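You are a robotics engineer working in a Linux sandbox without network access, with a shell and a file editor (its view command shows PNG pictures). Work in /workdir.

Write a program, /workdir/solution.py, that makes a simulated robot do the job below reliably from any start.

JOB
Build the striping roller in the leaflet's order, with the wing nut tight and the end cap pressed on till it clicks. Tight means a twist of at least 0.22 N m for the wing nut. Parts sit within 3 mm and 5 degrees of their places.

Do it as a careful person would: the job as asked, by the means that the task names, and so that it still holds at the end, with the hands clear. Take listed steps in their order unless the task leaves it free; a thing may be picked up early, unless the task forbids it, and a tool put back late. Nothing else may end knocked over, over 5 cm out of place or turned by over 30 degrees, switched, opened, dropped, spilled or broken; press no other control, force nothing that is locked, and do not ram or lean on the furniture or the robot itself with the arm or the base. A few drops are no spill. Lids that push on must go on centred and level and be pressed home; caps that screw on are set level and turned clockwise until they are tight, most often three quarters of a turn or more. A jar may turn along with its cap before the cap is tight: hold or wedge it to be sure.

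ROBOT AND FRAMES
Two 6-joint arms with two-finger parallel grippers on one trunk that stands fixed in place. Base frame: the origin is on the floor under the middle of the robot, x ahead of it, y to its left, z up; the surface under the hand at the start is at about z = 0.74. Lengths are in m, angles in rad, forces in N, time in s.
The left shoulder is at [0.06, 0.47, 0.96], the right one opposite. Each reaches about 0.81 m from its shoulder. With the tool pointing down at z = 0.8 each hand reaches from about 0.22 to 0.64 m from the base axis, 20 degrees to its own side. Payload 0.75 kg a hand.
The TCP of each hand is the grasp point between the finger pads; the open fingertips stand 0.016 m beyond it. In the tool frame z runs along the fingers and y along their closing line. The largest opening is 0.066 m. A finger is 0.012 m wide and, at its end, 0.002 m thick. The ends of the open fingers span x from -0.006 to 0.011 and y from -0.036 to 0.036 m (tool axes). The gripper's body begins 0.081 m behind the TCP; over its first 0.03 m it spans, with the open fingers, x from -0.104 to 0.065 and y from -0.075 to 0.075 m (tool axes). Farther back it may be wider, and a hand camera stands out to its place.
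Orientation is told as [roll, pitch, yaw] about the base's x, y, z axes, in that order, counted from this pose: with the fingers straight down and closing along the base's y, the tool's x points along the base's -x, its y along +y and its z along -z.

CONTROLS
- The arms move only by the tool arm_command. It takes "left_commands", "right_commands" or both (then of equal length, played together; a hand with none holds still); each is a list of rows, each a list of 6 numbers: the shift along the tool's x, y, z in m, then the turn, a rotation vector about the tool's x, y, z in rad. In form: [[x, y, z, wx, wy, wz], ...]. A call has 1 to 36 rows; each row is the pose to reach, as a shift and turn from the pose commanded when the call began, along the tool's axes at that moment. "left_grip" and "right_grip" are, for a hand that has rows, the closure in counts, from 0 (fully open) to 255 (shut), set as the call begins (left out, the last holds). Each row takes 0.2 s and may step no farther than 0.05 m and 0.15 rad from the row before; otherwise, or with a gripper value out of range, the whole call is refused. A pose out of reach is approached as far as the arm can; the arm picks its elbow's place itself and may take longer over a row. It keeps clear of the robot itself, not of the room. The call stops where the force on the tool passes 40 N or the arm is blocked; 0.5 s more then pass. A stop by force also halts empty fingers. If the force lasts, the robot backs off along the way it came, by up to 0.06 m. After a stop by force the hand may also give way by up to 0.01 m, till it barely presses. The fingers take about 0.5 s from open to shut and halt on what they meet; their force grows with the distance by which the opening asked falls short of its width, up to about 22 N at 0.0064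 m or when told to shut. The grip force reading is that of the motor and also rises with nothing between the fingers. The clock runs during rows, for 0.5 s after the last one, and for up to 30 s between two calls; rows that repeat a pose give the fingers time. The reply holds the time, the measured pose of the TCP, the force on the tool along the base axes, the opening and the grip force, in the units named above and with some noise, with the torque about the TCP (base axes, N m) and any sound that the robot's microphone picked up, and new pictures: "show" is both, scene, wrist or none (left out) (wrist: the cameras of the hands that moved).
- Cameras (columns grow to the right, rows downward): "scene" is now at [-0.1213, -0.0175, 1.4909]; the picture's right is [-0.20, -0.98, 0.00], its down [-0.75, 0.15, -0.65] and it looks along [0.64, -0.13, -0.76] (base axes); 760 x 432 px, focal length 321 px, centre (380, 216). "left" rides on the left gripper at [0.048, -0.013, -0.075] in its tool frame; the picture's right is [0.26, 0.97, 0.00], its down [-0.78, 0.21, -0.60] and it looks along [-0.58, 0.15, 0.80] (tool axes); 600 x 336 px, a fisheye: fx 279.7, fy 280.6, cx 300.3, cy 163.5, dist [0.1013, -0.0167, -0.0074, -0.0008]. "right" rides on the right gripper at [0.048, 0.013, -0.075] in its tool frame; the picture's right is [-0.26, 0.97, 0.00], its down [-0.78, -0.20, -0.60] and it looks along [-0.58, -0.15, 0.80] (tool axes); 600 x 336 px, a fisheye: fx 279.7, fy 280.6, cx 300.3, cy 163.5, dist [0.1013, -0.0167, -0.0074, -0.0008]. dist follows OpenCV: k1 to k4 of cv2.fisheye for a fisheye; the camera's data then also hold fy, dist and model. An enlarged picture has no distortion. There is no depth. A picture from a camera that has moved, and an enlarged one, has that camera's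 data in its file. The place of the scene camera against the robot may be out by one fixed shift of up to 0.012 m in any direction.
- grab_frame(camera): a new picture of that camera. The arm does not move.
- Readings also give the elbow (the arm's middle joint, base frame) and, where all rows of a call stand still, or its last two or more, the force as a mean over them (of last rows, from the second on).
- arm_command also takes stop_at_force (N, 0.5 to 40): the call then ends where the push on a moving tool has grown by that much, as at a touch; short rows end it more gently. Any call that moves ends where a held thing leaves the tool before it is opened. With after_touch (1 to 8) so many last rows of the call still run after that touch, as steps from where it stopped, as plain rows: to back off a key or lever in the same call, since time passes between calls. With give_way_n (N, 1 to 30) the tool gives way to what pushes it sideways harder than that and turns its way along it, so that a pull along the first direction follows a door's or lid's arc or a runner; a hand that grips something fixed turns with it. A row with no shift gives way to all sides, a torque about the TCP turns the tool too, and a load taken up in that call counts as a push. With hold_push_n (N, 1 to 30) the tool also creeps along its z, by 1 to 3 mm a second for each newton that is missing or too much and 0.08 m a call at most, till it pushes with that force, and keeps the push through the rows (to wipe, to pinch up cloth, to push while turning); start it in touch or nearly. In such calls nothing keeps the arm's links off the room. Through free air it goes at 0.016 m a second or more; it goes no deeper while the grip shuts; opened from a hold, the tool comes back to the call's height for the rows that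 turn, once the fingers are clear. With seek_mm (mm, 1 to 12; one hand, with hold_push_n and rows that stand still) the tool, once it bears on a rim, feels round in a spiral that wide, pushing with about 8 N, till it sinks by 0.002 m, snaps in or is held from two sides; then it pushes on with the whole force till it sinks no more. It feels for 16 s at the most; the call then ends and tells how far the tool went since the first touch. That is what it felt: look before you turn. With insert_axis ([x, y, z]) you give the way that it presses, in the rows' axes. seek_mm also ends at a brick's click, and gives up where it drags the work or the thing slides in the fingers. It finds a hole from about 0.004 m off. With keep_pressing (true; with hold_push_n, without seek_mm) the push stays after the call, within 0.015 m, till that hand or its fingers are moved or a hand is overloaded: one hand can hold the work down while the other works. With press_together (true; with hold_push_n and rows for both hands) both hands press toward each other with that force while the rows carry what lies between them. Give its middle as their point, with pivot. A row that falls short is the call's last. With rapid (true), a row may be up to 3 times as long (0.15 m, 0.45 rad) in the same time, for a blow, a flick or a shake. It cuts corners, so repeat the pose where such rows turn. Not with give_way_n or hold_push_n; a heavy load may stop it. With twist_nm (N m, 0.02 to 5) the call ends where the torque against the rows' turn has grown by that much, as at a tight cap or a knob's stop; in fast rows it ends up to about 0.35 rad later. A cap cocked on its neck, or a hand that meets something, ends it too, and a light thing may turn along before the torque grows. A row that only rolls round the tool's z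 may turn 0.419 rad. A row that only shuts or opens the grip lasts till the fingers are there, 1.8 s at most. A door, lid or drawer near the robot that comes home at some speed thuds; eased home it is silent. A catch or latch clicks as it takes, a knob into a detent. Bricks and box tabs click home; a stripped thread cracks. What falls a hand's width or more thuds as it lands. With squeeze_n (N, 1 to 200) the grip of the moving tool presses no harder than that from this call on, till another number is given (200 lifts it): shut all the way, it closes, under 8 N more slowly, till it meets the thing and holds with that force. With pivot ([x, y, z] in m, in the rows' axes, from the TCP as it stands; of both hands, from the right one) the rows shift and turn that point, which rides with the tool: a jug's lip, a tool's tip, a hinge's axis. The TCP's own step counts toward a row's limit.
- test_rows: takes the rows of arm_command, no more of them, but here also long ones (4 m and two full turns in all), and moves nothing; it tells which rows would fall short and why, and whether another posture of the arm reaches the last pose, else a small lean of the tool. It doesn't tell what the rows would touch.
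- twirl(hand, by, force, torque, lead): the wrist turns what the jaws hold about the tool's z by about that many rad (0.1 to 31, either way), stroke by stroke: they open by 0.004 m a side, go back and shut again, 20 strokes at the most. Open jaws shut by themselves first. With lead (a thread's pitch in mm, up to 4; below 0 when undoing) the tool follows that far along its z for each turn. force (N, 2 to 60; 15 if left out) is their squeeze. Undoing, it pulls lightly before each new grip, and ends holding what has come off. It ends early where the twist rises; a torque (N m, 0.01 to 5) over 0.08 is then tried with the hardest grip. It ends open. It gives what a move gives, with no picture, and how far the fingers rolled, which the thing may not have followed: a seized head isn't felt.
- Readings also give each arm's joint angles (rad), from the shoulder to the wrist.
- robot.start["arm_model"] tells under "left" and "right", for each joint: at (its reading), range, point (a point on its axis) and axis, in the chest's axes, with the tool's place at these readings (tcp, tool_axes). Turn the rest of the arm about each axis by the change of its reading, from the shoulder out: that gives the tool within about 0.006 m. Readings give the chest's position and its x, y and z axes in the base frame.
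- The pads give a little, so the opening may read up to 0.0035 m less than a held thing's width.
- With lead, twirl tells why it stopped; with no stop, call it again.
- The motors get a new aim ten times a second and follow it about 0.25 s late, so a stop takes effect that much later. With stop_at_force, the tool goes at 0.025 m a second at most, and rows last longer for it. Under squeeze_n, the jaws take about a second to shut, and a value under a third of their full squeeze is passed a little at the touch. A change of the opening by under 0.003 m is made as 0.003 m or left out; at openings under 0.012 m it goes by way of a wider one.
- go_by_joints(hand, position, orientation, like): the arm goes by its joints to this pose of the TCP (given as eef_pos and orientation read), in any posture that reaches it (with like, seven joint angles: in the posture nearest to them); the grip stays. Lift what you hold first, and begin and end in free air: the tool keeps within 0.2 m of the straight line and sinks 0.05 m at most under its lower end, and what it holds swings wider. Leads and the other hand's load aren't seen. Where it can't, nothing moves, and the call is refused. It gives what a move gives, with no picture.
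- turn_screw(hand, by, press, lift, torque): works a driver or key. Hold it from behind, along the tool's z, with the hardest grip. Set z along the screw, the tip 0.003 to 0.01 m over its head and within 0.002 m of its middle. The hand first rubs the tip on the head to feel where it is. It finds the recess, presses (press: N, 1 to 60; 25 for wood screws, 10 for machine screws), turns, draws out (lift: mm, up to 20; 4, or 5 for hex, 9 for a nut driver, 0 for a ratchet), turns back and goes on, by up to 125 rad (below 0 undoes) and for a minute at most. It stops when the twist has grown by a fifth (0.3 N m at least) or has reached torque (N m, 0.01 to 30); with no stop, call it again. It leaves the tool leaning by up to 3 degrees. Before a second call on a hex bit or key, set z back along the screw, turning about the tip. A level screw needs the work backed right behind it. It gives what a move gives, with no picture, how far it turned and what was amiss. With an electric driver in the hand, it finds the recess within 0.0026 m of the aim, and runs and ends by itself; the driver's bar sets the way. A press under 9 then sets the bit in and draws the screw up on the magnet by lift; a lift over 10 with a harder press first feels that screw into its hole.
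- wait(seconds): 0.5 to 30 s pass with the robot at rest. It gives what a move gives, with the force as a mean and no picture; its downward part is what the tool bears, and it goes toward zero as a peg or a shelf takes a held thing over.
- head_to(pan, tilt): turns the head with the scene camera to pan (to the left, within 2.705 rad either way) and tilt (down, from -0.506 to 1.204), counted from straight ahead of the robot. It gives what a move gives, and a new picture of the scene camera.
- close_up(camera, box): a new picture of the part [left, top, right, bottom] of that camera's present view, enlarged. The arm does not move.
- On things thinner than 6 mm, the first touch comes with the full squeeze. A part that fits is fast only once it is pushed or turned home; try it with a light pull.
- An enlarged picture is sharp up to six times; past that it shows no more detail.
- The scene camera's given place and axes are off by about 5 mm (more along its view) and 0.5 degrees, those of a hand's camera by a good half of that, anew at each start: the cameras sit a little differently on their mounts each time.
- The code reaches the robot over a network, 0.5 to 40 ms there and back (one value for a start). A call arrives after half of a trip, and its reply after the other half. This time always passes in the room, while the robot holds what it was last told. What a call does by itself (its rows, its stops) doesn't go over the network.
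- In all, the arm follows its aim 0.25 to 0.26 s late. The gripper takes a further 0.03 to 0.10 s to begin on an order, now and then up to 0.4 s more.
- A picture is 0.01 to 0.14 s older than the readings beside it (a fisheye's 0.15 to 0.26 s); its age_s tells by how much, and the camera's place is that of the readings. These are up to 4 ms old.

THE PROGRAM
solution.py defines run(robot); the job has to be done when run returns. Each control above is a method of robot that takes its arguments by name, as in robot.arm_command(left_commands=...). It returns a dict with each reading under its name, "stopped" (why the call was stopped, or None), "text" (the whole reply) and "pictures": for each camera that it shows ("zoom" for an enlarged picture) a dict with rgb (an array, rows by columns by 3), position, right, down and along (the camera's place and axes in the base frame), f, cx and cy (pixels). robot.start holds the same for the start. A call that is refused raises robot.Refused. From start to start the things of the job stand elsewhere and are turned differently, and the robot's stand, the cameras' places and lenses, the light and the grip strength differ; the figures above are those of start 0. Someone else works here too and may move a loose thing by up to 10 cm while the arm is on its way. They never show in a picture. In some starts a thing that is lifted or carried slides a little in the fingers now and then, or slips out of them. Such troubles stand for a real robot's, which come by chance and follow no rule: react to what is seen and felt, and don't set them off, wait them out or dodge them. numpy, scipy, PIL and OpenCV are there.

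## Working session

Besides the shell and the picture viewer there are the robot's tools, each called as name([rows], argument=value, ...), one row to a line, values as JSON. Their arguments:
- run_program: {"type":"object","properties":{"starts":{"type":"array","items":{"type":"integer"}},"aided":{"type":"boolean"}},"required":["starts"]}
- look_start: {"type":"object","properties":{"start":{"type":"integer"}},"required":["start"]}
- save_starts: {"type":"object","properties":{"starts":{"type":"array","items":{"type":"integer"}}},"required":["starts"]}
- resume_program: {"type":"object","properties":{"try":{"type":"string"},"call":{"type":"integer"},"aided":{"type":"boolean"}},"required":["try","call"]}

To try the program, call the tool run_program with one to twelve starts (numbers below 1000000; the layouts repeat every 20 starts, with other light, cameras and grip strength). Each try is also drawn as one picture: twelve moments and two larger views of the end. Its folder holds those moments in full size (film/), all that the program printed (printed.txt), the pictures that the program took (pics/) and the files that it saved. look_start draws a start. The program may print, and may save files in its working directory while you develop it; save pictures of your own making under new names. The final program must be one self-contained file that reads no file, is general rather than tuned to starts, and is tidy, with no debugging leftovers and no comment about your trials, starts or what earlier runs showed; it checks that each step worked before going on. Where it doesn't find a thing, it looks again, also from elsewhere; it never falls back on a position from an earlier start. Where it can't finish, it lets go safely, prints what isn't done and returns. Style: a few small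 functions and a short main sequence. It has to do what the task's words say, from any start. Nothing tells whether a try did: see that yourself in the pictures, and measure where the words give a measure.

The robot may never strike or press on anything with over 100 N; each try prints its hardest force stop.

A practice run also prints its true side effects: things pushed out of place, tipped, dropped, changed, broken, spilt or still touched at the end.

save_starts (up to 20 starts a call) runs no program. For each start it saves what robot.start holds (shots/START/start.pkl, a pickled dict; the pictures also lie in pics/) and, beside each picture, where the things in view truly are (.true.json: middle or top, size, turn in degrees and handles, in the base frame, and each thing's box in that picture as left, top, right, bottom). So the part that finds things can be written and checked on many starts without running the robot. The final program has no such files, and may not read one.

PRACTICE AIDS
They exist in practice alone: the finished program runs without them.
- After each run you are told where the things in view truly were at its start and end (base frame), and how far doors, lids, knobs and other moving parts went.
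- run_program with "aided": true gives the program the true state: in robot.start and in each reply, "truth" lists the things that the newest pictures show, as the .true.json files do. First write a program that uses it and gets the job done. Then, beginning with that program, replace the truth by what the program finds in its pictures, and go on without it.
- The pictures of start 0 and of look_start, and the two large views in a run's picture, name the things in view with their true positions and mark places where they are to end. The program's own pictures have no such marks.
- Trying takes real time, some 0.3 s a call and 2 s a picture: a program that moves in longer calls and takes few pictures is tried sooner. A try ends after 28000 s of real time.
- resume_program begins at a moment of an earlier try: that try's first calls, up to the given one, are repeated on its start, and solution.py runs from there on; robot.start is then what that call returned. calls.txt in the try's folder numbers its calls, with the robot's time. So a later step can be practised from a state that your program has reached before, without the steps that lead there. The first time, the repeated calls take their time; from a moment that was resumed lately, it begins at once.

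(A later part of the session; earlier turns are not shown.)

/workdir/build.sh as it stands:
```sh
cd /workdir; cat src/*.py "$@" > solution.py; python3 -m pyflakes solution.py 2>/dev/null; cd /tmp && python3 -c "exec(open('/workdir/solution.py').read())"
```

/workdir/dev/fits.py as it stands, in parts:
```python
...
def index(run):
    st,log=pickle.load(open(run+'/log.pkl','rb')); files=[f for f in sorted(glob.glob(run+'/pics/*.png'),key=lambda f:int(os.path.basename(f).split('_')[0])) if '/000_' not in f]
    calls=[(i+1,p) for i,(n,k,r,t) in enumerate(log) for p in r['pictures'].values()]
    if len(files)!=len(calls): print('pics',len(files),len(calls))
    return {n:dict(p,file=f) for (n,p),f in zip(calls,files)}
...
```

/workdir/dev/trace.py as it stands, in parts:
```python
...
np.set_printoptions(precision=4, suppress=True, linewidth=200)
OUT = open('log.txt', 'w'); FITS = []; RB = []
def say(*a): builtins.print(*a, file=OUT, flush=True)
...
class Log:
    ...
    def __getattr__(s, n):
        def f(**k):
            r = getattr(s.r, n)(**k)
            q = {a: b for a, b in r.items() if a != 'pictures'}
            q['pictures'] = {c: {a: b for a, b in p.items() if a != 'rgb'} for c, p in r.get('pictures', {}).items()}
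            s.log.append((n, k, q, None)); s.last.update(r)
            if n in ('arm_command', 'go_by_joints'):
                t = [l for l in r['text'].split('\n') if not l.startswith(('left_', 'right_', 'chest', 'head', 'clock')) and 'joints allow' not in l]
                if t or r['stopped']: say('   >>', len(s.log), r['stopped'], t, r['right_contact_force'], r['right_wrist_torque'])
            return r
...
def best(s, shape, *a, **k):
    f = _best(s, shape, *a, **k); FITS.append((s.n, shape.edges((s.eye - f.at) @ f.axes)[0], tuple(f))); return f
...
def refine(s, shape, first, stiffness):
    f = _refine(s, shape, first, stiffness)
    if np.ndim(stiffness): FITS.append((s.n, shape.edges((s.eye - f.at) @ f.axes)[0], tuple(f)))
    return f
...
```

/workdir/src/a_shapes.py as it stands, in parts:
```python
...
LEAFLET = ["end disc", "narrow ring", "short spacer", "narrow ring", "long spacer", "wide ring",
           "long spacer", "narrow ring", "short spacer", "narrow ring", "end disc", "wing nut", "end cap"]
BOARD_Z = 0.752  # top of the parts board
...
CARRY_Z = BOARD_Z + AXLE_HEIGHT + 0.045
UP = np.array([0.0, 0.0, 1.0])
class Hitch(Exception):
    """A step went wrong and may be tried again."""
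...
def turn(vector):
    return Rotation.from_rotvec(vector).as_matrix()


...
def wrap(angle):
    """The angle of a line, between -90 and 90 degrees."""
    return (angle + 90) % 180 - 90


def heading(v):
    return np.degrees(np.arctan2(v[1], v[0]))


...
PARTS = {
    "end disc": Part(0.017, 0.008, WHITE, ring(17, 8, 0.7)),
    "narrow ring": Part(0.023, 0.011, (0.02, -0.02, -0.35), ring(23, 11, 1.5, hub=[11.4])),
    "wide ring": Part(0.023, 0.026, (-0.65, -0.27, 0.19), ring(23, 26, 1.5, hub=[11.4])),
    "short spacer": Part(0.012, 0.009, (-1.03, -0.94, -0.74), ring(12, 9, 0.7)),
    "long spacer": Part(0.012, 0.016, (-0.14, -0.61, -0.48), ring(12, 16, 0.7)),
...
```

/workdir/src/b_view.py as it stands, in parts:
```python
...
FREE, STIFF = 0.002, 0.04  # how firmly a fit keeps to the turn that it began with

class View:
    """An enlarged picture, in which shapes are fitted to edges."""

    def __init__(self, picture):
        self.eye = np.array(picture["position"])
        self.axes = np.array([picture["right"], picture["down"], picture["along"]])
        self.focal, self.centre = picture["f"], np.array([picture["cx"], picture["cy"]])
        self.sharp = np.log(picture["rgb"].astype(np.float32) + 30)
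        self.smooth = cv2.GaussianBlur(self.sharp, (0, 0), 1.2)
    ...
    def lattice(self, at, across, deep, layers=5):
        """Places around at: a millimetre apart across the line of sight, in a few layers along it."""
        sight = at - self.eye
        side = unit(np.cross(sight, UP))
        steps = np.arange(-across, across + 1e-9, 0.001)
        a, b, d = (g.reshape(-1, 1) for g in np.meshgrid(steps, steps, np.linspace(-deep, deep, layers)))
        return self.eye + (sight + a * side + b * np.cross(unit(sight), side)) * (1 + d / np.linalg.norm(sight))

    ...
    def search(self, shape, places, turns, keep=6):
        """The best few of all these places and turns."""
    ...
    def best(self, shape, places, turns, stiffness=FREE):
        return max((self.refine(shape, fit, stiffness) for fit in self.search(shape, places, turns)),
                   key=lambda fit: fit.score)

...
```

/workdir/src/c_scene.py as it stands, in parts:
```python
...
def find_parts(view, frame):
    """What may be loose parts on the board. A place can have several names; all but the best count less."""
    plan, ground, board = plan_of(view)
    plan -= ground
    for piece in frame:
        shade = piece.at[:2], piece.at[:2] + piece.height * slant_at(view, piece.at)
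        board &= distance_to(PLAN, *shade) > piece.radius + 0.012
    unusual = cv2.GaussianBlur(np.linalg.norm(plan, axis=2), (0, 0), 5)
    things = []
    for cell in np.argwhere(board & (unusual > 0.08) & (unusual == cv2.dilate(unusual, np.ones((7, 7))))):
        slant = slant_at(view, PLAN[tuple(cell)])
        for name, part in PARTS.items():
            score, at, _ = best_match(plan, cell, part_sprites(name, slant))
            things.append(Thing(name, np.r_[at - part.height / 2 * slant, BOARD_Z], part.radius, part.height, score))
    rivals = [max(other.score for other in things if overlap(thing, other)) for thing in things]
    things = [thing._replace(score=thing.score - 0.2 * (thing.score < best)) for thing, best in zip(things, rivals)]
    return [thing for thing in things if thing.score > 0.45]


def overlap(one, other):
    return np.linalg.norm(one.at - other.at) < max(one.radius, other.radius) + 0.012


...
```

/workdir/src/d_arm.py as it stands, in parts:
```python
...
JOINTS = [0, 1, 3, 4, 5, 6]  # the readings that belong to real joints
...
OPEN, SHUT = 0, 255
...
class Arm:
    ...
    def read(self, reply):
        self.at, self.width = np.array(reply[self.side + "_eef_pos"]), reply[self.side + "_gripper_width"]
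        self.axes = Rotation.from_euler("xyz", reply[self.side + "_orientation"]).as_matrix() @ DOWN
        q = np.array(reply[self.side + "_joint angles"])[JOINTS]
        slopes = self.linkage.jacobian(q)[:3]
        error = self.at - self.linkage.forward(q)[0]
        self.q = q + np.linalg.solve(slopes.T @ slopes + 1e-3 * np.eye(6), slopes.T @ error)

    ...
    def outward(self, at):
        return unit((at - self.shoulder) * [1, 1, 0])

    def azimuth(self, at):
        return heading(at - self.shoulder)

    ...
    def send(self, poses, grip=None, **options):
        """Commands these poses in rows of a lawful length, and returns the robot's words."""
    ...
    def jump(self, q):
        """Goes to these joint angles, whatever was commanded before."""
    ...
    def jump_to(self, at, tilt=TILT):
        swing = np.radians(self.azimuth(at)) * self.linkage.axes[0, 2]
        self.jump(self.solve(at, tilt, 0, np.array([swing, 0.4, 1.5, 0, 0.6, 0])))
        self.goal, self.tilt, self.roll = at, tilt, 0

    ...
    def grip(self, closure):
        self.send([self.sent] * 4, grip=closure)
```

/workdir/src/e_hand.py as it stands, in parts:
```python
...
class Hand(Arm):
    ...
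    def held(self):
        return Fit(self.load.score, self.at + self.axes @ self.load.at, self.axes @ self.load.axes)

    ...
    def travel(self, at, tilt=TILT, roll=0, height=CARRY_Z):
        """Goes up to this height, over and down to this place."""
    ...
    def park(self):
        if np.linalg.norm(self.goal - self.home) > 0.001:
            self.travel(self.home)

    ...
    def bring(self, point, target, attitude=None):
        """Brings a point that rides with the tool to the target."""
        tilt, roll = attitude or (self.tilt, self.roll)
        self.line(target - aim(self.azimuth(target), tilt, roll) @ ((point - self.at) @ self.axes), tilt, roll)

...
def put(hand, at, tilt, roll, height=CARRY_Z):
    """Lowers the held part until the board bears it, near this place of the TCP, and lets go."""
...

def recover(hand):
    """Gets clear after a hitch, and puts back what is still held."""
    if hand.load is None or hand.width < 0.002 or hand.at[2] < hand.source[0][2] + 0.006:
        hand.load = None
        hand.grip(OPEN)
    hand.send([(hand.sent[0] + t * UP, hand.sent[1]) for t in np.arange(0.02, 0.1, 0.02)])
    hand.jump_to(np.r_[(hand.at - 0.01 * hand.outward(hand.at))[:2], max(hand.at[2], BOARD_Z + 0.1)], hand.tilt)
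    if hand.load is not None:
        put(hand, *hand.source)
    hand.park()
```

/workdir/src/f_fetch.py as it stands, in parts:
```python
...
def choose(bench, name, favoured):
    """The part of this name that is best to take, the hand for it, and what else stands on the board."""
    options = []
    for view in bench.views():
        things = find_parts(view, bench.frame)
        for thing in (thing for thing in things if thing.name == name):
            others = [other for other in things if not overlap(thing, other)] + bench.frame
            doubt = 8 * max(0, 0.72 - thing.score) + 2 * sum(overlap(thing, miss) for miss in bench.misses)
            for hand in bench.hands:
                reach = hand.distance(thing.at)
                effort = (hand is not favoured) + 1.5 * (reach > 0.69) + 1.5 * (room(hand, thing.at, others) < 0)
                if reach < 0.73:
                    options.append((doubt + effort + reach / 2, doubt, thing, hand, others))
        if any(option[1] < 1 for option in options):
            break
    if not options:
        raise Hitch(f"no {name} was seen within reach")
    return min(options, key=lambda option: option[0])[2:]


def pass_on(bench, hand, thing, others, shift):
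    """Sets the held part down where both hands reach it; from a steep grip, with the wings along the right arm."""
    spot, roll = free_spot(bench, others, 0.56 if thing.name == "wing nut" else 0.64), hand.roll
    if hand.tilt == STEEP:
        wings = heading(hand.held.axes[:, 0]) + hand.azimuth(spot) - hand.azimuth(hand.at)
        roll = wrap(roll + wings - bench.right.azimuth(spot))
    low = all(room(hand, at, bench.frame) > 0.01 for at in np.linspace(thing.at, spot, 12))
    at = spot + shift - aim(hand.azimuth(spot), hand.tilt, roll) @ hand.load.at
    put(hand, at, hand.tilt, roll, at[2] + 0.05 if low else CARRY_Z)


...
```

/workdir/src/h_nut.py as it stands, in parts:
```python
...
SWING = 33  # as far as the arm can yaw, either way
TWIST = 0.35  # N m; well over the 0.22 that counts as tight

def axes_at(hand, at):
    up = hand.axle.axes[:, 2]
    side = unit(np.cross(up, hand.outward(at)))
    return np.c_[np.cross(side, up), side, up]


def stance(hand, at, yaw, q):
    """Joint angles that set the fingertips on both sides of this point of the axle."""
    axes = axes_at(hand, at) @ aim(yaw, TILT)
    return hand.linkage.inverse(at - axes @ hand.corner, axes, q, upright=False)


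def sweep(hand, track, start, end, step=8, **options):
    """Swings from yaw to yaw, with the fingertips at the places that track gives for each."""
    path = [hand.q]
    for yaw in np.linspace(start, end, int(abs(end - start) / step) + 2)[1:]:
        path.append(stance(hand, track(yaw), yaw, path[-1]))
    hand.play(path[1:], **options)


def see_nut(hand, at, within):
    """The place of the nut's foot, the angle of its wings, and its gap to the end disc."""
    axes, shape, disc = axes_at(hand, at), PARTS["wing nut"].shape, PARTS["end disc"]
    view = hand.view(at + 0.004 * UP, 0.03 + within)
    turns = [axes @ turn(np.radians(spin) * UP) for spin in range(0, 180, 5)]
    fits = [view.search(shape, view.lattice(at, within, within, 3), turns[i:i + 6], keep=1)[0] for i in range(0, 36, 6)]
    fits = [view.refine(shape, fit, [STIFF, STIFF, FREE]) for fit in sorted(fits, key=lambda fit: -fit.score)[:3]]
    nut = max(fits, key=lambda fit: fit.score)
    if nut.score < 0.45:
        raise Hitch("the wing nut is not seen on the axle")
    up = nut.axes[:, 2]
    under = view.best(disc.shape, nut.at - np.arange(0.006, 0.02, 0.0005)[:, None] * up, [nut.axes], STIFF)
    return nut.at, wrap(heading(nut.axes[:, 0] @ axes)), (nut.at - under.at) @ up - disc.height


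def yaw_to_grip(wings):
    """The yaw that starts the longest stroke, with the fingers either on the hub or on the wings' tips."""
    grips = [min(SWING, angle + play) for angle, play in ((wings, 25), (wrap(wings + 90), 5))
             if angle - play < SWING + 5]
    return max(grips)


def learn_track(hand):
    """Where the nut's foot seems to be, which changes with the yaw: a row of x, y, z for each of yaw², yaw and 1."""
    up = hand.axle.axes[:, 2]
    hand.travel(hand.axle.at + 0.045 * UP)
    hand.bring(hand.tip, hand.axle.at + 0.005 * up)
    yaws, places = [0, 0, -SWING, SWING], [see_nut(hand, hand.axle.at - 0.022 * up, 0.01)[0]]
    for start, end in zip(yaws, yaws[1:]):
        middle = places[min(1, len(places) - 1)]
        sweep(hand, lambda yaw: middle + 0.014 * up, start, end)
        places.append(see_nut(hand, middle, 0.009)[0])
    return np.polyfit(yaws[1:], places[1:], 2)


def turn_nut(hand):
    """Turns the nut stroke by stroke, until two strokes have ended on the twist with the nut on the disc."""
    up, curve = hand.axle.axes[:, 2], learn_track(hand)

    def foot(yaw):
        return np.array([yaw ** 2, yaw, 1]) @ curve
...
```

```bash
cd /workdir; cat > dev/strokes.py <<'E'
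import sys,re
L=open(sys.argv[1]+'/log.txt').read().split('\n'); a=int(sys.argv[2]); b=int(sys.argv[3]); k=0; cur=''
for l in L:
    m=re.search(r'#(\d+) t(\d+) see_nut f\d+ \[([\d.]+).*tip (\[.*?\]) wings (\S+) gap (\S+) (.*)',l)
    if m: cur=f'#{m[1]} t{m[2]} s{m[3]} tip{m[4]} w{m[5]} g{m[6]} {m[7]}'; continue
    m=re.search(r'sweep f\d+ \[\] (\S+) -> (\S+) (\S+) (.*)',l)
    if m and float(m[3])<0.06:
        k+=1
        if a<=k<b: print(k,cur,'|',m[1],m[3],m[4])
    elif '>>' in l and a<=k<b: print('     ',cur,'|',re.sub(r"\['.*'\]",'',l)[:75],l[-42:])
    elif ('HITCH' in l and 'sweep' not in l or 'recover' in l) and a<=k<b: print(l[:150])
E
python3 dev/strokes.py runs/032_start1 28 50; python3 dev/strokes.py runs/032_start7 28 50; ls -la --time-style=full-iso runs/032_start*/log.txt
```

```text
28 #190 t386 s0.7 tip[0.4, -2.4, 2.7] w-9 g0.4 ([0.605, -0.039, 0.91], 0, -147.0) | 17 0.0158 [-9.5, -11.5, 0.0] [0.2, -0.07, 0.12]
29 #193 t394 s0.7 tip[0.7, -2.6, 0.2] w-56 g0.7 ([0.605, -0.039, 0.91], 0, 165.0) | 33 0.0406 [-9.2, -9.3, 0.0] [0.15, -0.09, 0.12]
30 #196 t402 s0.7 tip[1.6, -4.3, 2.3] w57 g-2.2 ([0.605, -0.038, 0.91], 0, 99.0) | 33 0.0158 [-10.7, -11.3, 0.8] [0.29, -0.05, 0.12]
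31 #199 t410 s0.67 tip[-0.2, -0.9, 3.3] w-9 g5.5 ([0.605, -0.039, 0.909], 0, 32.0) | 16 0.0158 [-10.2, -10.1, -0.2] [0.24, -0.11, 0.12]
32 #202 t418 s0.71 tip[-0.7, -3.6, 1.1] w-56 g0.3 ([0.604, -0.038, 0.909], 0, -14.0) | 33 0.0406 [2.0, 1.4, 1.8] [-0.23, 0.17, -0.09]
33 #205 t426 s0.74 tip[-0.2, -4.0, 1.7] w57 g2.1 ([0.605, -0.038, 0.909], 0, -81.0) | 33 0.0158 [-6.2, -7.4, -0.3] [0.08, 0.09, 0.06]
34 #208 t435 s0.7 tip[-0.7, -2.3, 1.1] w-10 g3.1 ([0.605, -0.038, 0.909], 0, -149.0) | 16 0.0158 [-11.2, -12.1, -0.7] [0.25, -0.1, 0.13]
35 #211 t443 s0.71 tip[0.4, -3.2, 1.1] w-56 g-2.8 ([0.605, -0.038, 0.909], 0, 166.0) | 33 0.0406 [-9.9, -11.9, -0.3] [0.1, -0.03, 0.13]
36 #214 t450 s0.71 tip[0.2, -4.0, 1.8] w58 g1.3 ([0.605, -0.038, 0.908], 0, 100.0) | 33 0.0185 [-9.3, -12.0, -0.2] [0.47, -0.04, 0.78]
37 #219 t462 s0.71 tip[-0.3, -2.4, 2.0] w2 g0.0 ([0.606, -0.039, 0.908], 0, 44.0) | 27 0.0185 [-7.3, -10.7, -0.9] [0.5, -0.03, 0.89]
38 #222 t472 s0.72 tip[-0.5, -3.7, 1.8] w3 g2.5 ([0.605, -0.039, 0.908], 0, 44.0) | 33 0.0185 [-8.9, -12.1, 0.0] [0.48, -0.03, 0.93]
39 #225 t483 s0.74 tip[0.6, -3.6, 1.0] w3 g-2.8 ([0.605, -0.039, 0.908], 0, 44.0) | 32 0.0185 [-9.4, -12.3, 0.0] [0.47, 0.05, 0.93]
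40 #228 t494 s0.73 tip[0.7, -4.1, 0.4] w3 g-1.3 ([0.605, -0.039, 0.908], 0, 44.0) | 33 0.0185 [-8.7, -10.6, -0.1] [0.5, -0.01, 0.88]
41 #231 t504 s0.7 tip[0.2, -3.9, 3.6] w3 g3.2 ([0.605, -0.039, 0.908], 0, 44.0) | 32 0.0172 [-7.3, -8.5, -0.4] [0.23, 0.06, 0.68]
42 #234 t516 s0.71 tip[-1.0, -3.5, 2.3] w3 g-2.3 ([0.605, -0.039, 0.908], 0, 44.0) | 33 0.0185 [-3.0, -6.4, -0.3] [0.42, 0.08, 0.81]
43 #237 t527 s0.72 tip[0.5, -4.3, 1.2] w3 g-2.5 ([0.606, -0.039, 0.908], 0, 44.0) | 32 0.0185 [-6.4, -10.5, -0.2] [0.39, -0.06, 0.86]
44 #240 t538 s0.72 tip[-0.5, -4.0, 1.6] w3 g7.5 ([0.605, -0.039, 0.908], 0, 44.0) | 33 0.0185 [-6.1, -10.6, 0.0] [0.42, 0.05, 0.85]
45 #243 t549 s0.71 tip[0.2, -3.3, 2.7] w3 g-1.6 ([0.605, -0.039, 0.908], 0, 44.0) | 32 0.0185 [-8.6, -10.3, 0.0] [0.49, -0.03, 0.83]
46 #246 t562 s0.69 tip[-0.7, -2.8, 1.5] w3 g-2.4 ([0.606, -0.039, 0.908], 0, 44.0) | 33 0.0185 [-7.6, -10.4, 0.1] [0.43, 0.02, 0.84]
47 #249 t572 s0.73 tip[0.7, -3.7, 1.4] w3 g-2.5 ([0.606, -0.039, 0.908], 0, 44.0) | 32 0.0185 [-8.0, -11.3, 0.1] [0.47, -0.08, 0.81]
48 #252 t583 s0.73 tip[0.2, -2.9, 1.8] w3 g-2.4 ([0.606, -0.039, 0.908], 0, 44.0) | 33 0.0182 [-7.2, -11.4, -0.5] [0.54, 0.03, 1.02]
49 #255 t594 s0.71 tip[-0.1, -3.4, 1.4] w3 g-2.6 ([0.606, -0.039, 0.908], 0, 44.0) | 32 0.0185 [-6.7, -10.4, -0.2] [0.49, -0.01, 0.97]
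28 #194 t401 s0.68 tip[0.9, -5.1, 3.0] w-11 g3.9 ([0.605, -0.039, 0.91], 0, -151.0) | 14 0.0159 [-9.6, -10.3, -0.2] [0.27, -0.01, 0.15]
29 #197 t410 s0.7 tip[1.1, -3.6, 1.0] w-57 g5.6 ([0.605, -0.039, 0.91], 0, 163.0) | 33 0.0406 [-9.1, -10.7, -0.4] [0.23, -0.06, 0.19]
30 #200 t419 s0.65 tip[0.7, -3.6, 1.1] w55 g11.1 ([0.605, -0.039, 0.91], 0, 96.0) | 33 0.0159 [-7.9, -11.5, -1.5] [0.21, -0.12, 0.17]
31 #203 t428 s0.67 tip[0.7, -4.5, 2.4] w-10 g4.0 ([0.605, -0.039, 0.909], 0, 29.0) | 14 0.0159 [-7.1, -8.6, -1.6] [0.22, -0.11, 0.17]
32 #206 t437 s0.7 tip[0.1, -4.7, 2.6] w-55 g4.1 ([0.605, -0.039, 0.909], 0, -17.0) | 33 0.0406 [-8.7, -10.9, 0.0] [0.18, -0.04, 0.16]
33 #209 t446 s0.66 tip[0.6, -4.3, 1.7] w55 g4.7 ([0.604, -0.039, 0.909], 0, -84.0) | 33 0.0159 [-8.5, -10.0, -1.7] [0.27, -0.11, 0.17]
34 #212 t456 s0.68 tip[-0.2, -5.1, 2.6] w-11 g4.5 ([0.605, -0.039, 0.909], 0, -151.0) | 14 0.0159 [-8.7, -10.4, -0.3] [0.26, -0.1, 0.18]
35 #215 t464 s0.72 tip[1.0, -3.7, 2.4] w-54 g5.8 ([0.605, -0.039, 0.909], 0, 164.0) | 33 0.0406 [-7.8, -9.8, -0.3] [0.21, -0.07, 0.14]
36 #218 t473 s0.67 tip[0.4, -3.4, 1.3] w55 g5.2 ([0.605, -0.039, 0.908], 0, 95.0) | 33 0.0166 [-7.9, -11.3, -2.1] [0.43, -0.08, 0.82]
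37 #221 t483 s0.72 tip[0.4, -5.1, 2.0] w-4 g4.1 ([0.604, -0.039, 0.908], 0, 35.0) | 14 0.0166 [-9.7, -11.6, -1.2] [0.41, -0.02, 0.84]
      #226 t493 s0.7 tip[0.4, 5.2, 3.4] w-5 g11.7 ([0.605, -0.039, 0.908], 0, 35.0) |    >> 227 stopped in row 19 (right hand): the torque grew by the amount ask d one'] [7.0, 8.9, 3.4] [0.12, 0.25, 0.21]
38 #232 t504 s0.7 tip[-0.0, -2.9, 1.6] w-4 g-0.2 ([0.605, -0.04, 0.908], 0, 35.0) | 20 0.0169 [-8.8, -11.2, -1.1] [0.36, -0.01, 0.76]
      #237 t516 s0.72 tip[-0.4, 4.2, 5.2] w-5 g-3.3 ([0.605, -0.04, 0.908], 0, 35.0) |    >> 238 stopped in row 19 (right hand): the torque grew by the amount ask ed one'] [4.6, 4.6, 0.4] [0.07, 0.25, 0.2]
39 #243 t527 s0.7 tip[-0.2, -4.2, 1.4] w-4 g-0.4 ([0.605, -0.039, 0.908], 0, 35.0) | 20 0.0166 [-7.4, -11.5, -2.0] [0.41, -0.03, 0.79]
      #248 t539 s0.71 tip[0.1, 4.0, 4.4] w-5 g11.6 ([0.605, -0.04, 0.908], 0, 35.0) |    >> 249 stopped in row 19 (right hand): the torque grew by the amount ask  one'] [9.4, 10.1, 3.5] [-0.09, 0.12, 0.2]
40 #254 t550 s0.66 tip[-0.4, -2.9, 2.2] w-4 g6.2 ([0.605, -0.04, 0.908], 0, 35.0) | 20 0.0168 [-8.5, -10.9, -1.5] [0.44, -0.01, 0.84]
      #259 t562 s0.69 tip[-0.9, 4.3, 4.0] w-5 g4.4 ([0.605, -0.039, 0.908], 0, 35.0) |    >> 260 stopped in row 19 (right hand): the torque grew by the amount ask  one'] [7.9, 8.9, 4.1] [-0.04, 0.14, 0.21]
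41 #265 t573 s0.7 tip[-0.2, -4.4, 2.2] w-4 g-0.3 ([0.605, -0.04, 0.908], 0, 35.0) | 20 0.0166 [-6.4, -9.5, -1.0] [0.44, -0.03, 0.85]
      #270 t584 s0.7 tip[0.6, 4.7, 4.6] w-4 g0.6 ([0.605, -0.04, 0.908], 0, 35.0) |    >> 271 stopped in row 19 (right hand): the torque grew by the amount ask  one'] [9.3, 9.3, 3.9] [-0.07, 0.14, 0.18]
42 #276 t595 s0.72 tip[-0.6, -3.6, 1.0] w-4 g11.0 ([0.605, -0.04, 0.908], 0, 35.0) | 21 0.0168 [-7.2, -11.6, -1.4] [0.42, -0.01, 0.82]
      #281 t607 s0.67 tip[-0.0, 2.6, 3.7] w-4 g1.6 ([0.605, -0.039, 0.908], 0, 35.0) |    >> 282 stopped in row 19 (right hand): the torque grew by the amount ask  one'] [7.7, 8.1, 3.6] [-0.04, 0.11, 0.19]
43 #287 t618 s0.7 tip[0.8, -3.6, 1.4] w-4 g6.1 ([0.605, -0.039, 0.908], 0, 35.0) | 21 0.0166 [-8.7, -10.1, -0.8] [0.34, 0.01, 0.75]
      #292 t630 s0.68 tip[-0.7, 4.2, 2.8] w-5 g-2.8 ([0.605, -0.039, 0.908], 0, 35.0) |    >> 293 stopped in row 19 (right hand): the torque grew by the amount ask d one'] [8.4, 10.7, 3.2] [0.04, 0.26, 0.2]
44 #298 t641 s0.69 tip[-0.1, -3.2, 1.8] w-4 g5.7 ([0.605, -0.04, 0.908], 0, 35.0) | 20 0.0166 [-7.4, -9.9, -0.7] [0.38, 0.08, 0.76]
      #303 t652 s0.7 tip[-0.2, 3.5, 4.4] w-4 g5.3 ([0.605, -0.039, 0.908], 0, 35.0) |    >> 304 stopped in row 19 (right hand): the torque grew by the amount ask d one'] [9.0, 9.1, 4.3] [0.02, 0.26, 0.17]
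45 #309 t664 s0.71 tip[-0.7, -3.5, 0.4] w-4 g4.6 ([0.605, -0.04, 0.908], 0, 35.0) | 21 0.0169 [-8.2, -11.5, -2.8] [0.34, 0.02, 0.84]
      #314 t675 s0.71 tip[-0.4, 3.5, 3.5] w-5 g0.9 ([0.605, -0.04, 0.908], 0, 35.0) |    >> 315 stopped in row 19 (right hand): the torque grew by the amount ask  one'] [9.8, 10.1, 3.8] [-0.01, 0.2, 0.17]
46 #320 t686 s0.7 tip[-0.4, -3.4, 1.7] w-4 g-0.2 ([0.605, -0.04, 0.908], 0, 35.0) | 20 0.0168 [-9.3, -11.4, -3.0] [0.4, 0.01, 0.8]
      #325 t698 s0.69 tip[-0.8, 3.7, 5.8] w-5 g-1.0 ([0.605, -0.039, 0.908], 0, 35.0) |    >> 326 stopped in row 19 (right hand): the torque grew by the amount ask d one'] [5.9, 6.4, 1.0] [0.04, 0.09, 0.21]
47 #331 t709 s0.71 tip[-0.2, -4.2, 1.4] w-4 g-0.2 ([0.605, -0.039, 0.908], 0, 35.0) | 20 0.0168 [-8.8, -11.1, -2.3] [0.42, -0.05, 0.86]
      #336 t721 s0.71 tip[0.3, 4.7, 4.1] w-5 g1.5 ([0.605, -0.04, 0.908], 0, 35.0) |    >> 337 stopped in row 19 (right hand): the torque grew by the amount ask d one'] [8.4, 9.1, 3.6] [0.02, 0.18, 0.18]
48 #342 t732 s0.68 tip[-0.3, -3.0, 2.1] w-4 g6.0 ([0.605, -0.04, 0.908], 0, 35.0) | 20 0.0168 [-7.3, -11.4, -0.8] [0.46, -0.03, 0.81]
      #347 t744 s0.7 tip[0.7, 4.6, 4.7] w-4 g1.0 ([0.605, -0.04, 0.908], 0, 35.0) |    >> 348 stopped in row 19 (right hand): the torque grew by the amount ask d one'] [7.6, 6.8, 3.5] [0.06, 0.26, 0.19]
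49 #353 t755 s0.7 tip[-0.4, -3.3, 1.7] w-4 g5.1 ([0.605, -0.039, 0.908], 0, 35.0) | 21 0.0168 [-6.3, -10.8, -0.9] [0.44, -0.03, 0.83]
      #358 t767 s0.68 tip[-0.6, 5.5, 4.0] w-5 g-2.4 ([0.605, -0.04, 0.908], 0, 35.0) |    >> 359 stopped in row 19 (right hand): the torque grew by the amount ask one'] [8.9, 10.1, 4.6] [-0.08, 0.14, 0.09]
-rw-r--r-- 1 agent agent 100273 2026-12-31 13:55:44.360187919 +0000 runs/032_start1/log.txt
-rw-r--r-- 1 agent agent   3206 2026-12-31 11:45:23.242399348 +0000 runs/032_start2/log.txt
-rw-r--r-- 1 agent agent  78442 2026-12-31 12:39:55.334518940 +0000 runs/032_start7/log.txt
```

```bash
cd /workdir; python3 dev/strokes.py runs/032_start7 1 3; for s in 1 7; do python3 dev/strokes.py runs/032_start$s 37 400 | grep -v ">>" | awk -F'|' 'NF>1{print $2}' | awk '{w=$2; t=$NF; gsub("]","",t); k=sprintf("%.4f",w); n[k]++; s[k]+=t} END{for(k in n) print k,n[k],s[k]/n[k]}' | sort; done; python3 dev/strokes.py runs/032_start1 36 400 | grep -n "HITCH\|recover\|0.0158" | head; tail -22 runs/032_start7/log.txt | cut -c1-200
```

```text
1 #113 t167 s0.72 tip[-0.6, 3.9, 3.4] w-4 g5.1 ([0.604, -0.039, 0.916], 0, 36.0) | 20 0.0159 [-8.0, -11.2, 0.6] [0.22, -0.13, 0.2]
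2 #116 t176 s0.68 tip[-0.6, -5.6, 1.5] w-54 g-2.0 ([0.604, -0.039, 0.915], 0, -17.0) | 33 0.0406 [-9.3, -10.6, -0.4] [0.21, -0.05, 0.16]
0.0076 1 0.33
0.0079 29 0.350345
0.0083 13 0.327692
0.0165 1 0.56
0.0172 2 0.765
0.0175 17 1.12
0.0178 18 1.15
0.0182 33 1.0597
0.0185 127 0.889449
0.0188 6 0.815
0.0166 20 0.797
0.0168 22 0.803636
0.0169 9 0.761111
0.0170 3 0.743333
65:  #410 t1160 recover f449 [] right
166:  #723 t2254 recover f865 [] right
264:  #1072 t3370 recover f1281 [] right
265:  #1076 t3375 recover f1281 [] left
266:  #1080 t3380 recover f1281 [] right
  #809 t1692 see_nut f845 [0.7, 0.6, 0.47, 0.08] [-0.1, -1.0, -0.5] tip [-0.1, 4.5, 4.2] wings -5 gap 4.4 ([0.606, -0.04, 0.908], 0, 35.0)
   >> 810 stopped in row 19 (right hand): the torque grew by the amount asked; the commanded pose is now the measured one ['stopped in row 19 (right hand): the torque grew by the amount asked; the com
  #810 t1698 sweep HITCH stopped in row 19 (right hand): the torque grew by the amount asked; the commanded pose is now the measured one fits 849 []
  #814 t1704 sweep f849 [] 0 -> 20 0.066 [-11.7, -6.7, 0.0] [0.04, -0.18, -0.09]
  #815 t1704 see_nut f849 [0.73, 0.73, 0.43, 0.09] [0.5, -0.2, 1.0] tip [-0.1, -2.7, 1.0] wings -4 gap 5.0 ([0.605, -0.04, 0.908], 0, 35.0)
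  #816 t1709 sweep f853 [] 20 -> -33 0.0166 [-4.8, -8.2, -2.7] [0.3, 0.09, 0.78]
  #817 t1713 sweep f853 [] -33 -> 33 0.0654 [-13.4, -6.9, 0.2] [-0.02, -0.19, -0.13]
  #818 t1713 see_nut f853 [0.69, 0.68, 0.45, 0.13] [0.0, 1.3, -0.7] tip [0.8, -5.2, 3.0] wings -5 gap -1.4 ([0.605, -0.039, 0.908], 0, 35.0)
  #819 t1715 sweep f857 [] 33 -> 20 0.0654 [13.5, 8.4, -1.8] [-0.04, 0.2, 0.07]
  #820 t1715 see_nut f857 [0.71, 0.71, 0.45, 0.09] [-0.6, -0.6, -0.3] tip [0.4, 4.7, 4.7] wings -4 gap -3.2 ([0.605, -0.039, 0.908], 0, 35.0)
   >> 821 stopped in row 19 (right hand): the torque grew by the amount asked; the commanded pose is now the measured one ['stopped in row 19 (right hand): the torque grew by the amount asked; the com
  #821 t1720 sweep HITCH stopped in row 19 (right hand): the torque grew by the amount asked; the commanded pose is now the measured one fits 861 []
  #825 t1726 sweep f861 [] 0 -> 21 0.066 [-9.5, -5.5, 0.0] [0.0, -0.21, -0.09]
  #826 t1726 see_nut f861 [0.73, 0.38, 0.47, 0.11] [-0.0, -0.0, 0.7] tip [-0.9, -3.5, 0.0] wings -4 gap 0.8 ([0.605, -0.04, 0.908], 0, 35.0)
  #827 t1733 sweep f865 [] 21 -> -33 0.0166 [-2.2, -4.1, -1.4] [0.26, 0.07, 0.73]
  #828 t1737 sweep f865 [] -33 -> 33 0.0657 [-12.1, -5.9, -0.3] [0.0, -0.17, -0.13]
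  #829 t1737 see_nut f865 [0.69, 0.69, 0.42, 0.13] [0.2, 0.9, -0.4] tip [-0.5, -4.4, 2.7] wings -5 gap 5.5 ([0.605, -0.039, 0.908], 0, 35.0)
   >> 831 None ['right hand out of reach, approached as far as the arm can: row 4 (row 4: the arm is stretched; short by 0.007 m and 0.0 rad)'] [-5.4, -3.7, 0.3] [0.18, -0.08, -0.09]
  #831 t1740 recover HITCH a move fell short fits 869 []
  #835 t1745 recover f869 [] left
   >> 837 None ['right hand out of reach, approached as far as the arm can: row 1 (row 1: the arm is stretched; short by 0.017 m and 0.0 rad)'] [-3.3, -1.5, 0.6] [0.19, -0.1, -0.06]
  #837 t1747 recover HITCH a move fell short fits 869 []
```

```bash
cd /workdir; sed -n 640,670p runs/032_start1/log.txt | cut -c1-210; grep -n "free_spot" runs/032_start*/log.txt
```

```text
  #726 t2259 see_nut f865 [0.69, 0.57, 0.47, 0.15] [0.2, 2.0, -5.6] tip [-0.7, -3.6, 32.8] wings 2 gap 6.2 ([0.606, -0.039, 0.908], 0, 44.0)
  #727 t2260 sweep f869 [] 0 -> 0 0.0657 [1.7, 2.0, 4.2] [-0.14, 0.11, 0.01]
  #728 t2260 see_nut f869 [0.48, 0.47, 0.47, 0.14] [10.3, -3.6, -2.7] tip [-10.7, -1.2, 13.9] wings 6 gap 1.5 ([0.606, -0.039, 0.908], 0, 44.0)
  #729 t2262 sweep f873 [] 0 -> -33 0.0657 [-11.3, -11.2, -0.2] [0.18, -0.13, 0.09]
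  #730 t2262 see_nut f873 [0.61, 0.56, 0.39, 0.16] [-11.7, 4.0, -1.9] tip [12.2, -2.8, 13.8] wings 2 gap -2.7 ([0.606, -0.039, 0.908], 0, 44.0)
  #731 t2266 sweep f877 [] -33 -> 33 0.0657 [-13.7, -7.6, 0.0] [-0.02, -0.17, -0.13]
  #732 t2266 see_nut f877 [0.66, 0.62, 0.46, 0.18] [-7.5, 0.8, 11.3] tip [7.1, -6.5, -0.1] wings 3 gap -0.0 ([0.606, -0.039, 0.908], 0, 44.0)
  #733 t2267 sweep f881 [] 33 -> 33 0.0657 [17.8, 9.5, -0.4] [-0.16, 0.08, 0.15]
  #734 t2267 see_nut f881 [0.73, 0.58, 0.5, 0.16] [-0.3, -0.9, -1.8] tip [0.3, 1.2, 4.4] wings 3 gap -1.8 ([0.606, -0.039, 0.908], 0, 44.0)
   >> 735 stopped in row 21 (right hand): the torque grew by the amount asked; the commanded pose is now the measured one ['stopped in row 21 (right hand): the torque grew by the amount asked; the commanded pos
  #735 t2273 sweep HITCH stopped in row 21 (right hand): the torque grew by the amount asked; the commanded pose is now the measured one fits 885 []
  #739 t2279 sweep f885 [] 0 -> 28 0.066 [-12.0, -6.5, 0.1] [-0.01, -0.18, -0.14]
  #740 t2279 see_nut f885 [0.69, 0.57, 0.36, 0.15] [-2.1, 0.2, 2.6] tip [2.4, -2.3, -0.5] wings 3 gap 3.1 ([0.606, -0.039, 0.908], 0, 44.0)
  #741 t2285 sweep f889 [] 28 -> -33 0.0182 [-5.8, -10.4, -1.0] [0.3, 0.12, 1.34]
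  #742 t2289 sweep f889 [] -33 -> 33 0.0657 [-13.2, -6.3, 0.0] [-0.02, -0.16, -0.14]
  #743 t2289 see_nut f889 [0.7, 0.64, 0.49, 0.16] [1.1, 0.3, -1.7] tip [-0.8, -4.5, 3.6] wings 3 gap 5.3 ([0.606, -0.039, 0.908], 0, 44.0)
   >> 744 stopped in row 23 (right hand): the held thing left the tool; the commanded pose is now the measured one ['stopped in row 23 (right hand): the held thing left the tool; the commanded pose is now the m
  #744 t2298 sweep HITCH stopped in row 23 (right hand): the held thing left the tool; the commanded pose is now the measured one fits 893 []
  #748 t2303 sweep f893 [] 0 -> 28 0.0657 [-14.0, -7.2, -0.1] [0.01, -0.18, -0.12]
  #749 t2303 see_nut f893 [0.54, 0.56, 0.56, 0.14] [-1.6, 0.0, 2.2] tip [1.8, -4.2, 0.9] wings -6 gap 0.2 ([0.606, -0.039, 0.908], 0, 50.0)
  #750 t2305 sweep f897 [] 28 -> 19 0.0657 [13.7, 9.3, -1.3] [-0.01, 0.18, 0.06]
  #751 t2305 see_nut f897 [0.78, 0.63, 0.58, 0.11] [-5.0, -0.9, 0.6] tip [5.1, 2.6, 3.3] wings 8 gap 4.5 ([0.606, -0.039, 0.908], 0, 50.0)
  #752 t2306 sweep f901 [] 19 -> 33 0.0657 [-13.1, -6.9, -0.7] [0.09, -0.14, -0.12]
  #753 t2306 see_nut f901 [0.66, 0.57, 0.49, 0.19] [2.5, -0.2, -1.8] tip [-1.8, -4.1, 4.3] wings 9 gap 4.7 ([0.606, -0.039, 0.908], 0, 50.0)
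  #754 t2315 sweep f905 [] 33 -> -33 0.0083 [-9.8, -11.0, 0.6] [0.2, -0.06, 0.37]
  #755 t2319 sweep f905 [] -33 -> 33 0.066 [-13.9, -6.1, 0.0] [-0.05, -0.17, -0.15]
  #756 t2319 see_nut f905 [0.68, 0.58, 0.34, 0.16] [2.4, -0.3, -0.6] tip [-4.3, -4.5, 2.4] wings 3 gap 1.7 ([0.606, -0.039, 0.908], 0, 44.0)
   >> 757 stopped in row 23 (right hand): the held thing left the tool; the commanded pose is now the measured one ['stopped in row 23 (right hand): the held thing left the tool; the commanded pose is now the m
  #757 t2327 sweep HITCH stopped in row 23 (right hand): the held thing left the tool; the commanded pose is now the measured one fits 909 []
  #761 t2333 sweep f909 [] 0 -> 28 0.0657 [-12.9, -6.9, -0.6] [-0.03, -0.19, -0.12]
  #762 t2333 see_nut f909 [0.74, 0.56, 0.39, 0.17] [-1.1, 0.1, 1.3] tip [0.5, -3.8, 2.0] wings 8 gap 0.5 ([0.606, -0.039, 0.908], 0, 49.0)
runs/032_start1/log.txt:1:  #4 t6 free_spot f0 [] [ 0.47  -0.012] [42.5, 36.3]
runs/032_start1/log.txt:11:  #40 t69 free_spot f12 [] [0.41  0.048] [-14.3, -0.3]
runs/032_start2/log.txt:1:  #4 t6 free_spot f0 [] [0.482 0.   ] [44.7, 34.0]
runs/032_start2/log.txt:11:  #41 t69 free_spot f12 [] [0.434 0.06 ] [-9.7, -0.7]
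runs/032_start7/log.txt:1:  #4 t6 free_spot f0 [] [0.482 0.   ] [56.2, 31.1]
runs/032_start7/log.txt:11:  #41 t69 free_spot f12 [] [0.434 0.048] [-6.3, 7.2]
```

```bash
cd /workdir; python3 - <<'E'
s=open('src/d_arm.py').read()
s=s.replace('''        q = np.array(reply[self.side + "_joint angles"])[JOINTS]
''','''        self.torque = np.array(reply[self.side + "_wrist_torque"])
        q = np.array(reply[self.side + "_joint angles"])[JOINTS]
''')
open('src/d_arm.py','w').write(s)

s=open('src/e_hand.py').read()
a=s.index('def recover(')
s=s[:a]+'''def back_off(hand):
    """Rises and draws back from wherever the hand is, and knows its commanded pose again."""
    hand.send([(hand.sent[0] + height * UP, hand.sent[1]) for height in (0.015, 0.03, 0.045)])
    at = hand.at - 0.03 * hand.outward(hand.at) + 0.03 * UP
    hand.jump_to(np.r_[at[:2], np.clip(at[2], BOARD_Z + 0.1, CARRY_Z + 0.02)], hand.tilt)


def recover(hand):
    """Gets clear after a hitch, and puts back what is still held."""
    if hand.load is None or hand.width < 0.002 or hand.at[2] < hand.source[0][2] + 0.006:
        hand.load = None
        hand.grip(OPEN)
    if np.linalg.norm(hand.at - hand.home) > 0.02:
        back_off(hand)
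    if hand.load is not None:
        put(hand, *hand.source)
    hand.park()


'''
open('src/e_hand.py','w').write(s)

s=open('src/c_scene.py').read()
s=s.replace("if thing.score > 0.45]","if thing.score > 0.3]")
open('src/c_scene.py','w').write(s)
s=open('src/f_fetch.py').read()
s=s.replace("others = [other for other in things if not overlap(thing, other)] + bench.frame","others = [other for other in things if other.score > 0.5 and not overlap(thing, other)] + bench.frame")
s=s.replace("2 * sum(overlap(thing, miss)","4 * sum(overlap(thing, miss)")
s=s.replace("roll = wrap(roll + wings - bench.right.azimuth(spot))","roll = wrap(roll + wings - bench.right.azimuth(spot) - 8)")
open('src/f_fetch.py','w').write(s)

s=open('src/h_nut.py').read()
s=s.replace("TWIST = 0.35  # N m; well over the 0.22 that counts as tight","TWIST = 0.3  # N m beyond the arm's own friction; 0.22 counts as tight")
s=s.replace("def sweep(hand, track, start, end, step=8, **options):","def sweep(hand, track, start, end, **options):").replace("int(abs(end - start) / step)","int(abs(end - start) / 8)")
a=s.index('def see_nut(')
s=s[:a]+'''def see_nut(hand, at, within):
    """The place of the nut's foot, the angle of its wings, and its gap to the end disc."""
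    axes, shape, disc = axes_at(hand, at), PARTS["wing nut"].shape, PARTS["end disc"]
    turns = [axes @ turn(np.radians(spin) * UP) for spin in range(0, 180, 5)]
    for least, within, layers in ((0.6, within, 3), (0.52, within + 0.004, 7)):
        view = hand.view(at + 0.004 * UP, 0.03 + within)
        places = view.lattice(at, within, within, layers)
        fits = sorted((view.search(shape, places, turns[i:i + 6], keep=1)[0] for i in range(0, 36, 6)), key=score_of)
        nut = max((view.refine(shape, fit, [STIFF, STIFF, FREE]) for fit in fits[-layers:]), key=score_of)
        if nut.score > least:
            up = nut.axes[:, 2]
            under = view.best(disc.shape, nut.at - np.arange(0.006, 0.02, 0.0005)[:, None] * up, [nut.axes], STIFF)
            return nut.at, wrap(heading(nut.axes[:, 0] @ axes)), (nut.at - under.at) @ up - disc.height
    raise Hitch("the wing nut is not seen on the axle")


def yaw_to_grip(wings):
    """The yaw that starts the longest stroke, with the fingers either on the hub or on the wings' tips."""
    grips = ((wings, 19, 43), (wrap(wings + 90), 5, 12))
    return max(min(SWING, angle + ahead) for angle, ahead, behind in grips if angle - behind < SWING)


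def learn_track(hand):
    """Where the nut's foot seems to be at each yaw, as the factors of a parabola."""
    up = hand.axle.axes[:, 2]
    hand.travel(hand.axle.at + 0.045 * UP)
    hand.bring(hand.tip, hand.axle.at + 0.005 * up)
    middle = see_nut(hand, hand.axle.at - 0.022 * up, 0.01)[0]
    yaws, places = [0, -SWING, SWING], []
    for start, end in zip([0] + yaws, yaws):
        sweep(hand, lambda yaw: middle + 0.016 * up, start, end)
        places.append(see_nut(hand, middle, 0.009)[0])
    return np.polyfit(yaws, places, 2)


def turn_nut(hand):
    """Turns the nut stroke by stroke until it stands on the disc and has twice borne the twist."""
    up, curve, lift = hand.axle.axes[:, 2], learn_track(hand), 0.006

    def foot(yaw):
        return np.array([yaw ** 2, yaw, 1]) @ curve

    def track(yaw):
        return foot(yaw) + lift * up

    yaw, goal, twists, firm = SWING, SWING, [], 0
    for _ in range(75):
        sweep(hand, track, yaw, goal, grip=OPEN, pause=4 * (hand.width < 0.06))
        at, wings, gap = see_nut(hand, foot(goal), 0.004)
        curve[2] += (at - foot(goal)) * [0.3, 0.3, 1]
        low = 0.004 - (hand.tip - at) @ up
        yaw, goal, lift = goal, yaw_to_grip(wings), np.clip(lift + 0.5 * low, 0.002, 0.01)
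        if not -8 < yaw - goal < 6 or abs(low) > 0.003:
            continue
        try:
            sweep(hand, track, yaw, -SWING, grip=SHUT, pause=4, twist_nm=TWIST + 0.2)
            twists.append(hand.torque @ up)
            tight = twists[-1] - np.percentile(twists + [0.15], 40) > TWIST
            yaw, goal = -SWING, yaw_to_grip(wrap(wings - SWING - yaw))
        except Stop as stop:
            hand.grip(OPEN)
            hand.send([(hand.sent[0] + 0.03 * UP, hand.sent[1])])
            hand.jump(stance(hand, foot(0) + 0.035 * up, 0, hand.q))
            yaw, tight = 0, "torque" in stop.args[0]
        firm += tight and gap < 0.0015
        if firm == 2:
            return
    raise Hitch("the wing nut did not get tight")


def tighten(bench):
    bench.left.park()
    for last_try in (False, True):
        try:
            return turn_nut(bench.right)
        except Hitch:
            if last_try:
                raise
        finally:
            recover(bench.right)


'''
open('src/h_nut.py','w').write(s)
s=open('src/b_view.py').read()
s=s.replace('''class View:''','''def score_of(fit):
    return fit.score


class View:''')
s=s.replace('''        return max((self.refine(shape, fit, stiffness) for fit in self.search(shape, places, turns)),
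                   key=lambda fit: fit.score)''','''        return max((self.refine(shape, fit, stiffness) for fit in self.search(shape, places, turns)), key=score_of)''')
s=s.replace("key=lambda fit: fit.score","key=score_of")
open('src/b_view.py','w').write(s)
s=open('dev/trace.py').read()
s=s.replace('''        def f(**k):
''','''        def f(**k):
            if s.last['clock'] > LIMIT[0]: raise TimeoutError('overlay limit')
''').replace("OUT = open(","LIMIT = [2600]\nOUT = open(")
open('dev/trace.py','w').write(s)
E
cat > /tmp/short.py <<'E'
LEAFLET[:12] = []
LIMIT[0] = 260
_prepare = prepare
def prepare(b): _prepare(b); b.bare = 0.017
E
sh build.sh dev/trace.py /tmp/short.py
```

```text
(no output)
```

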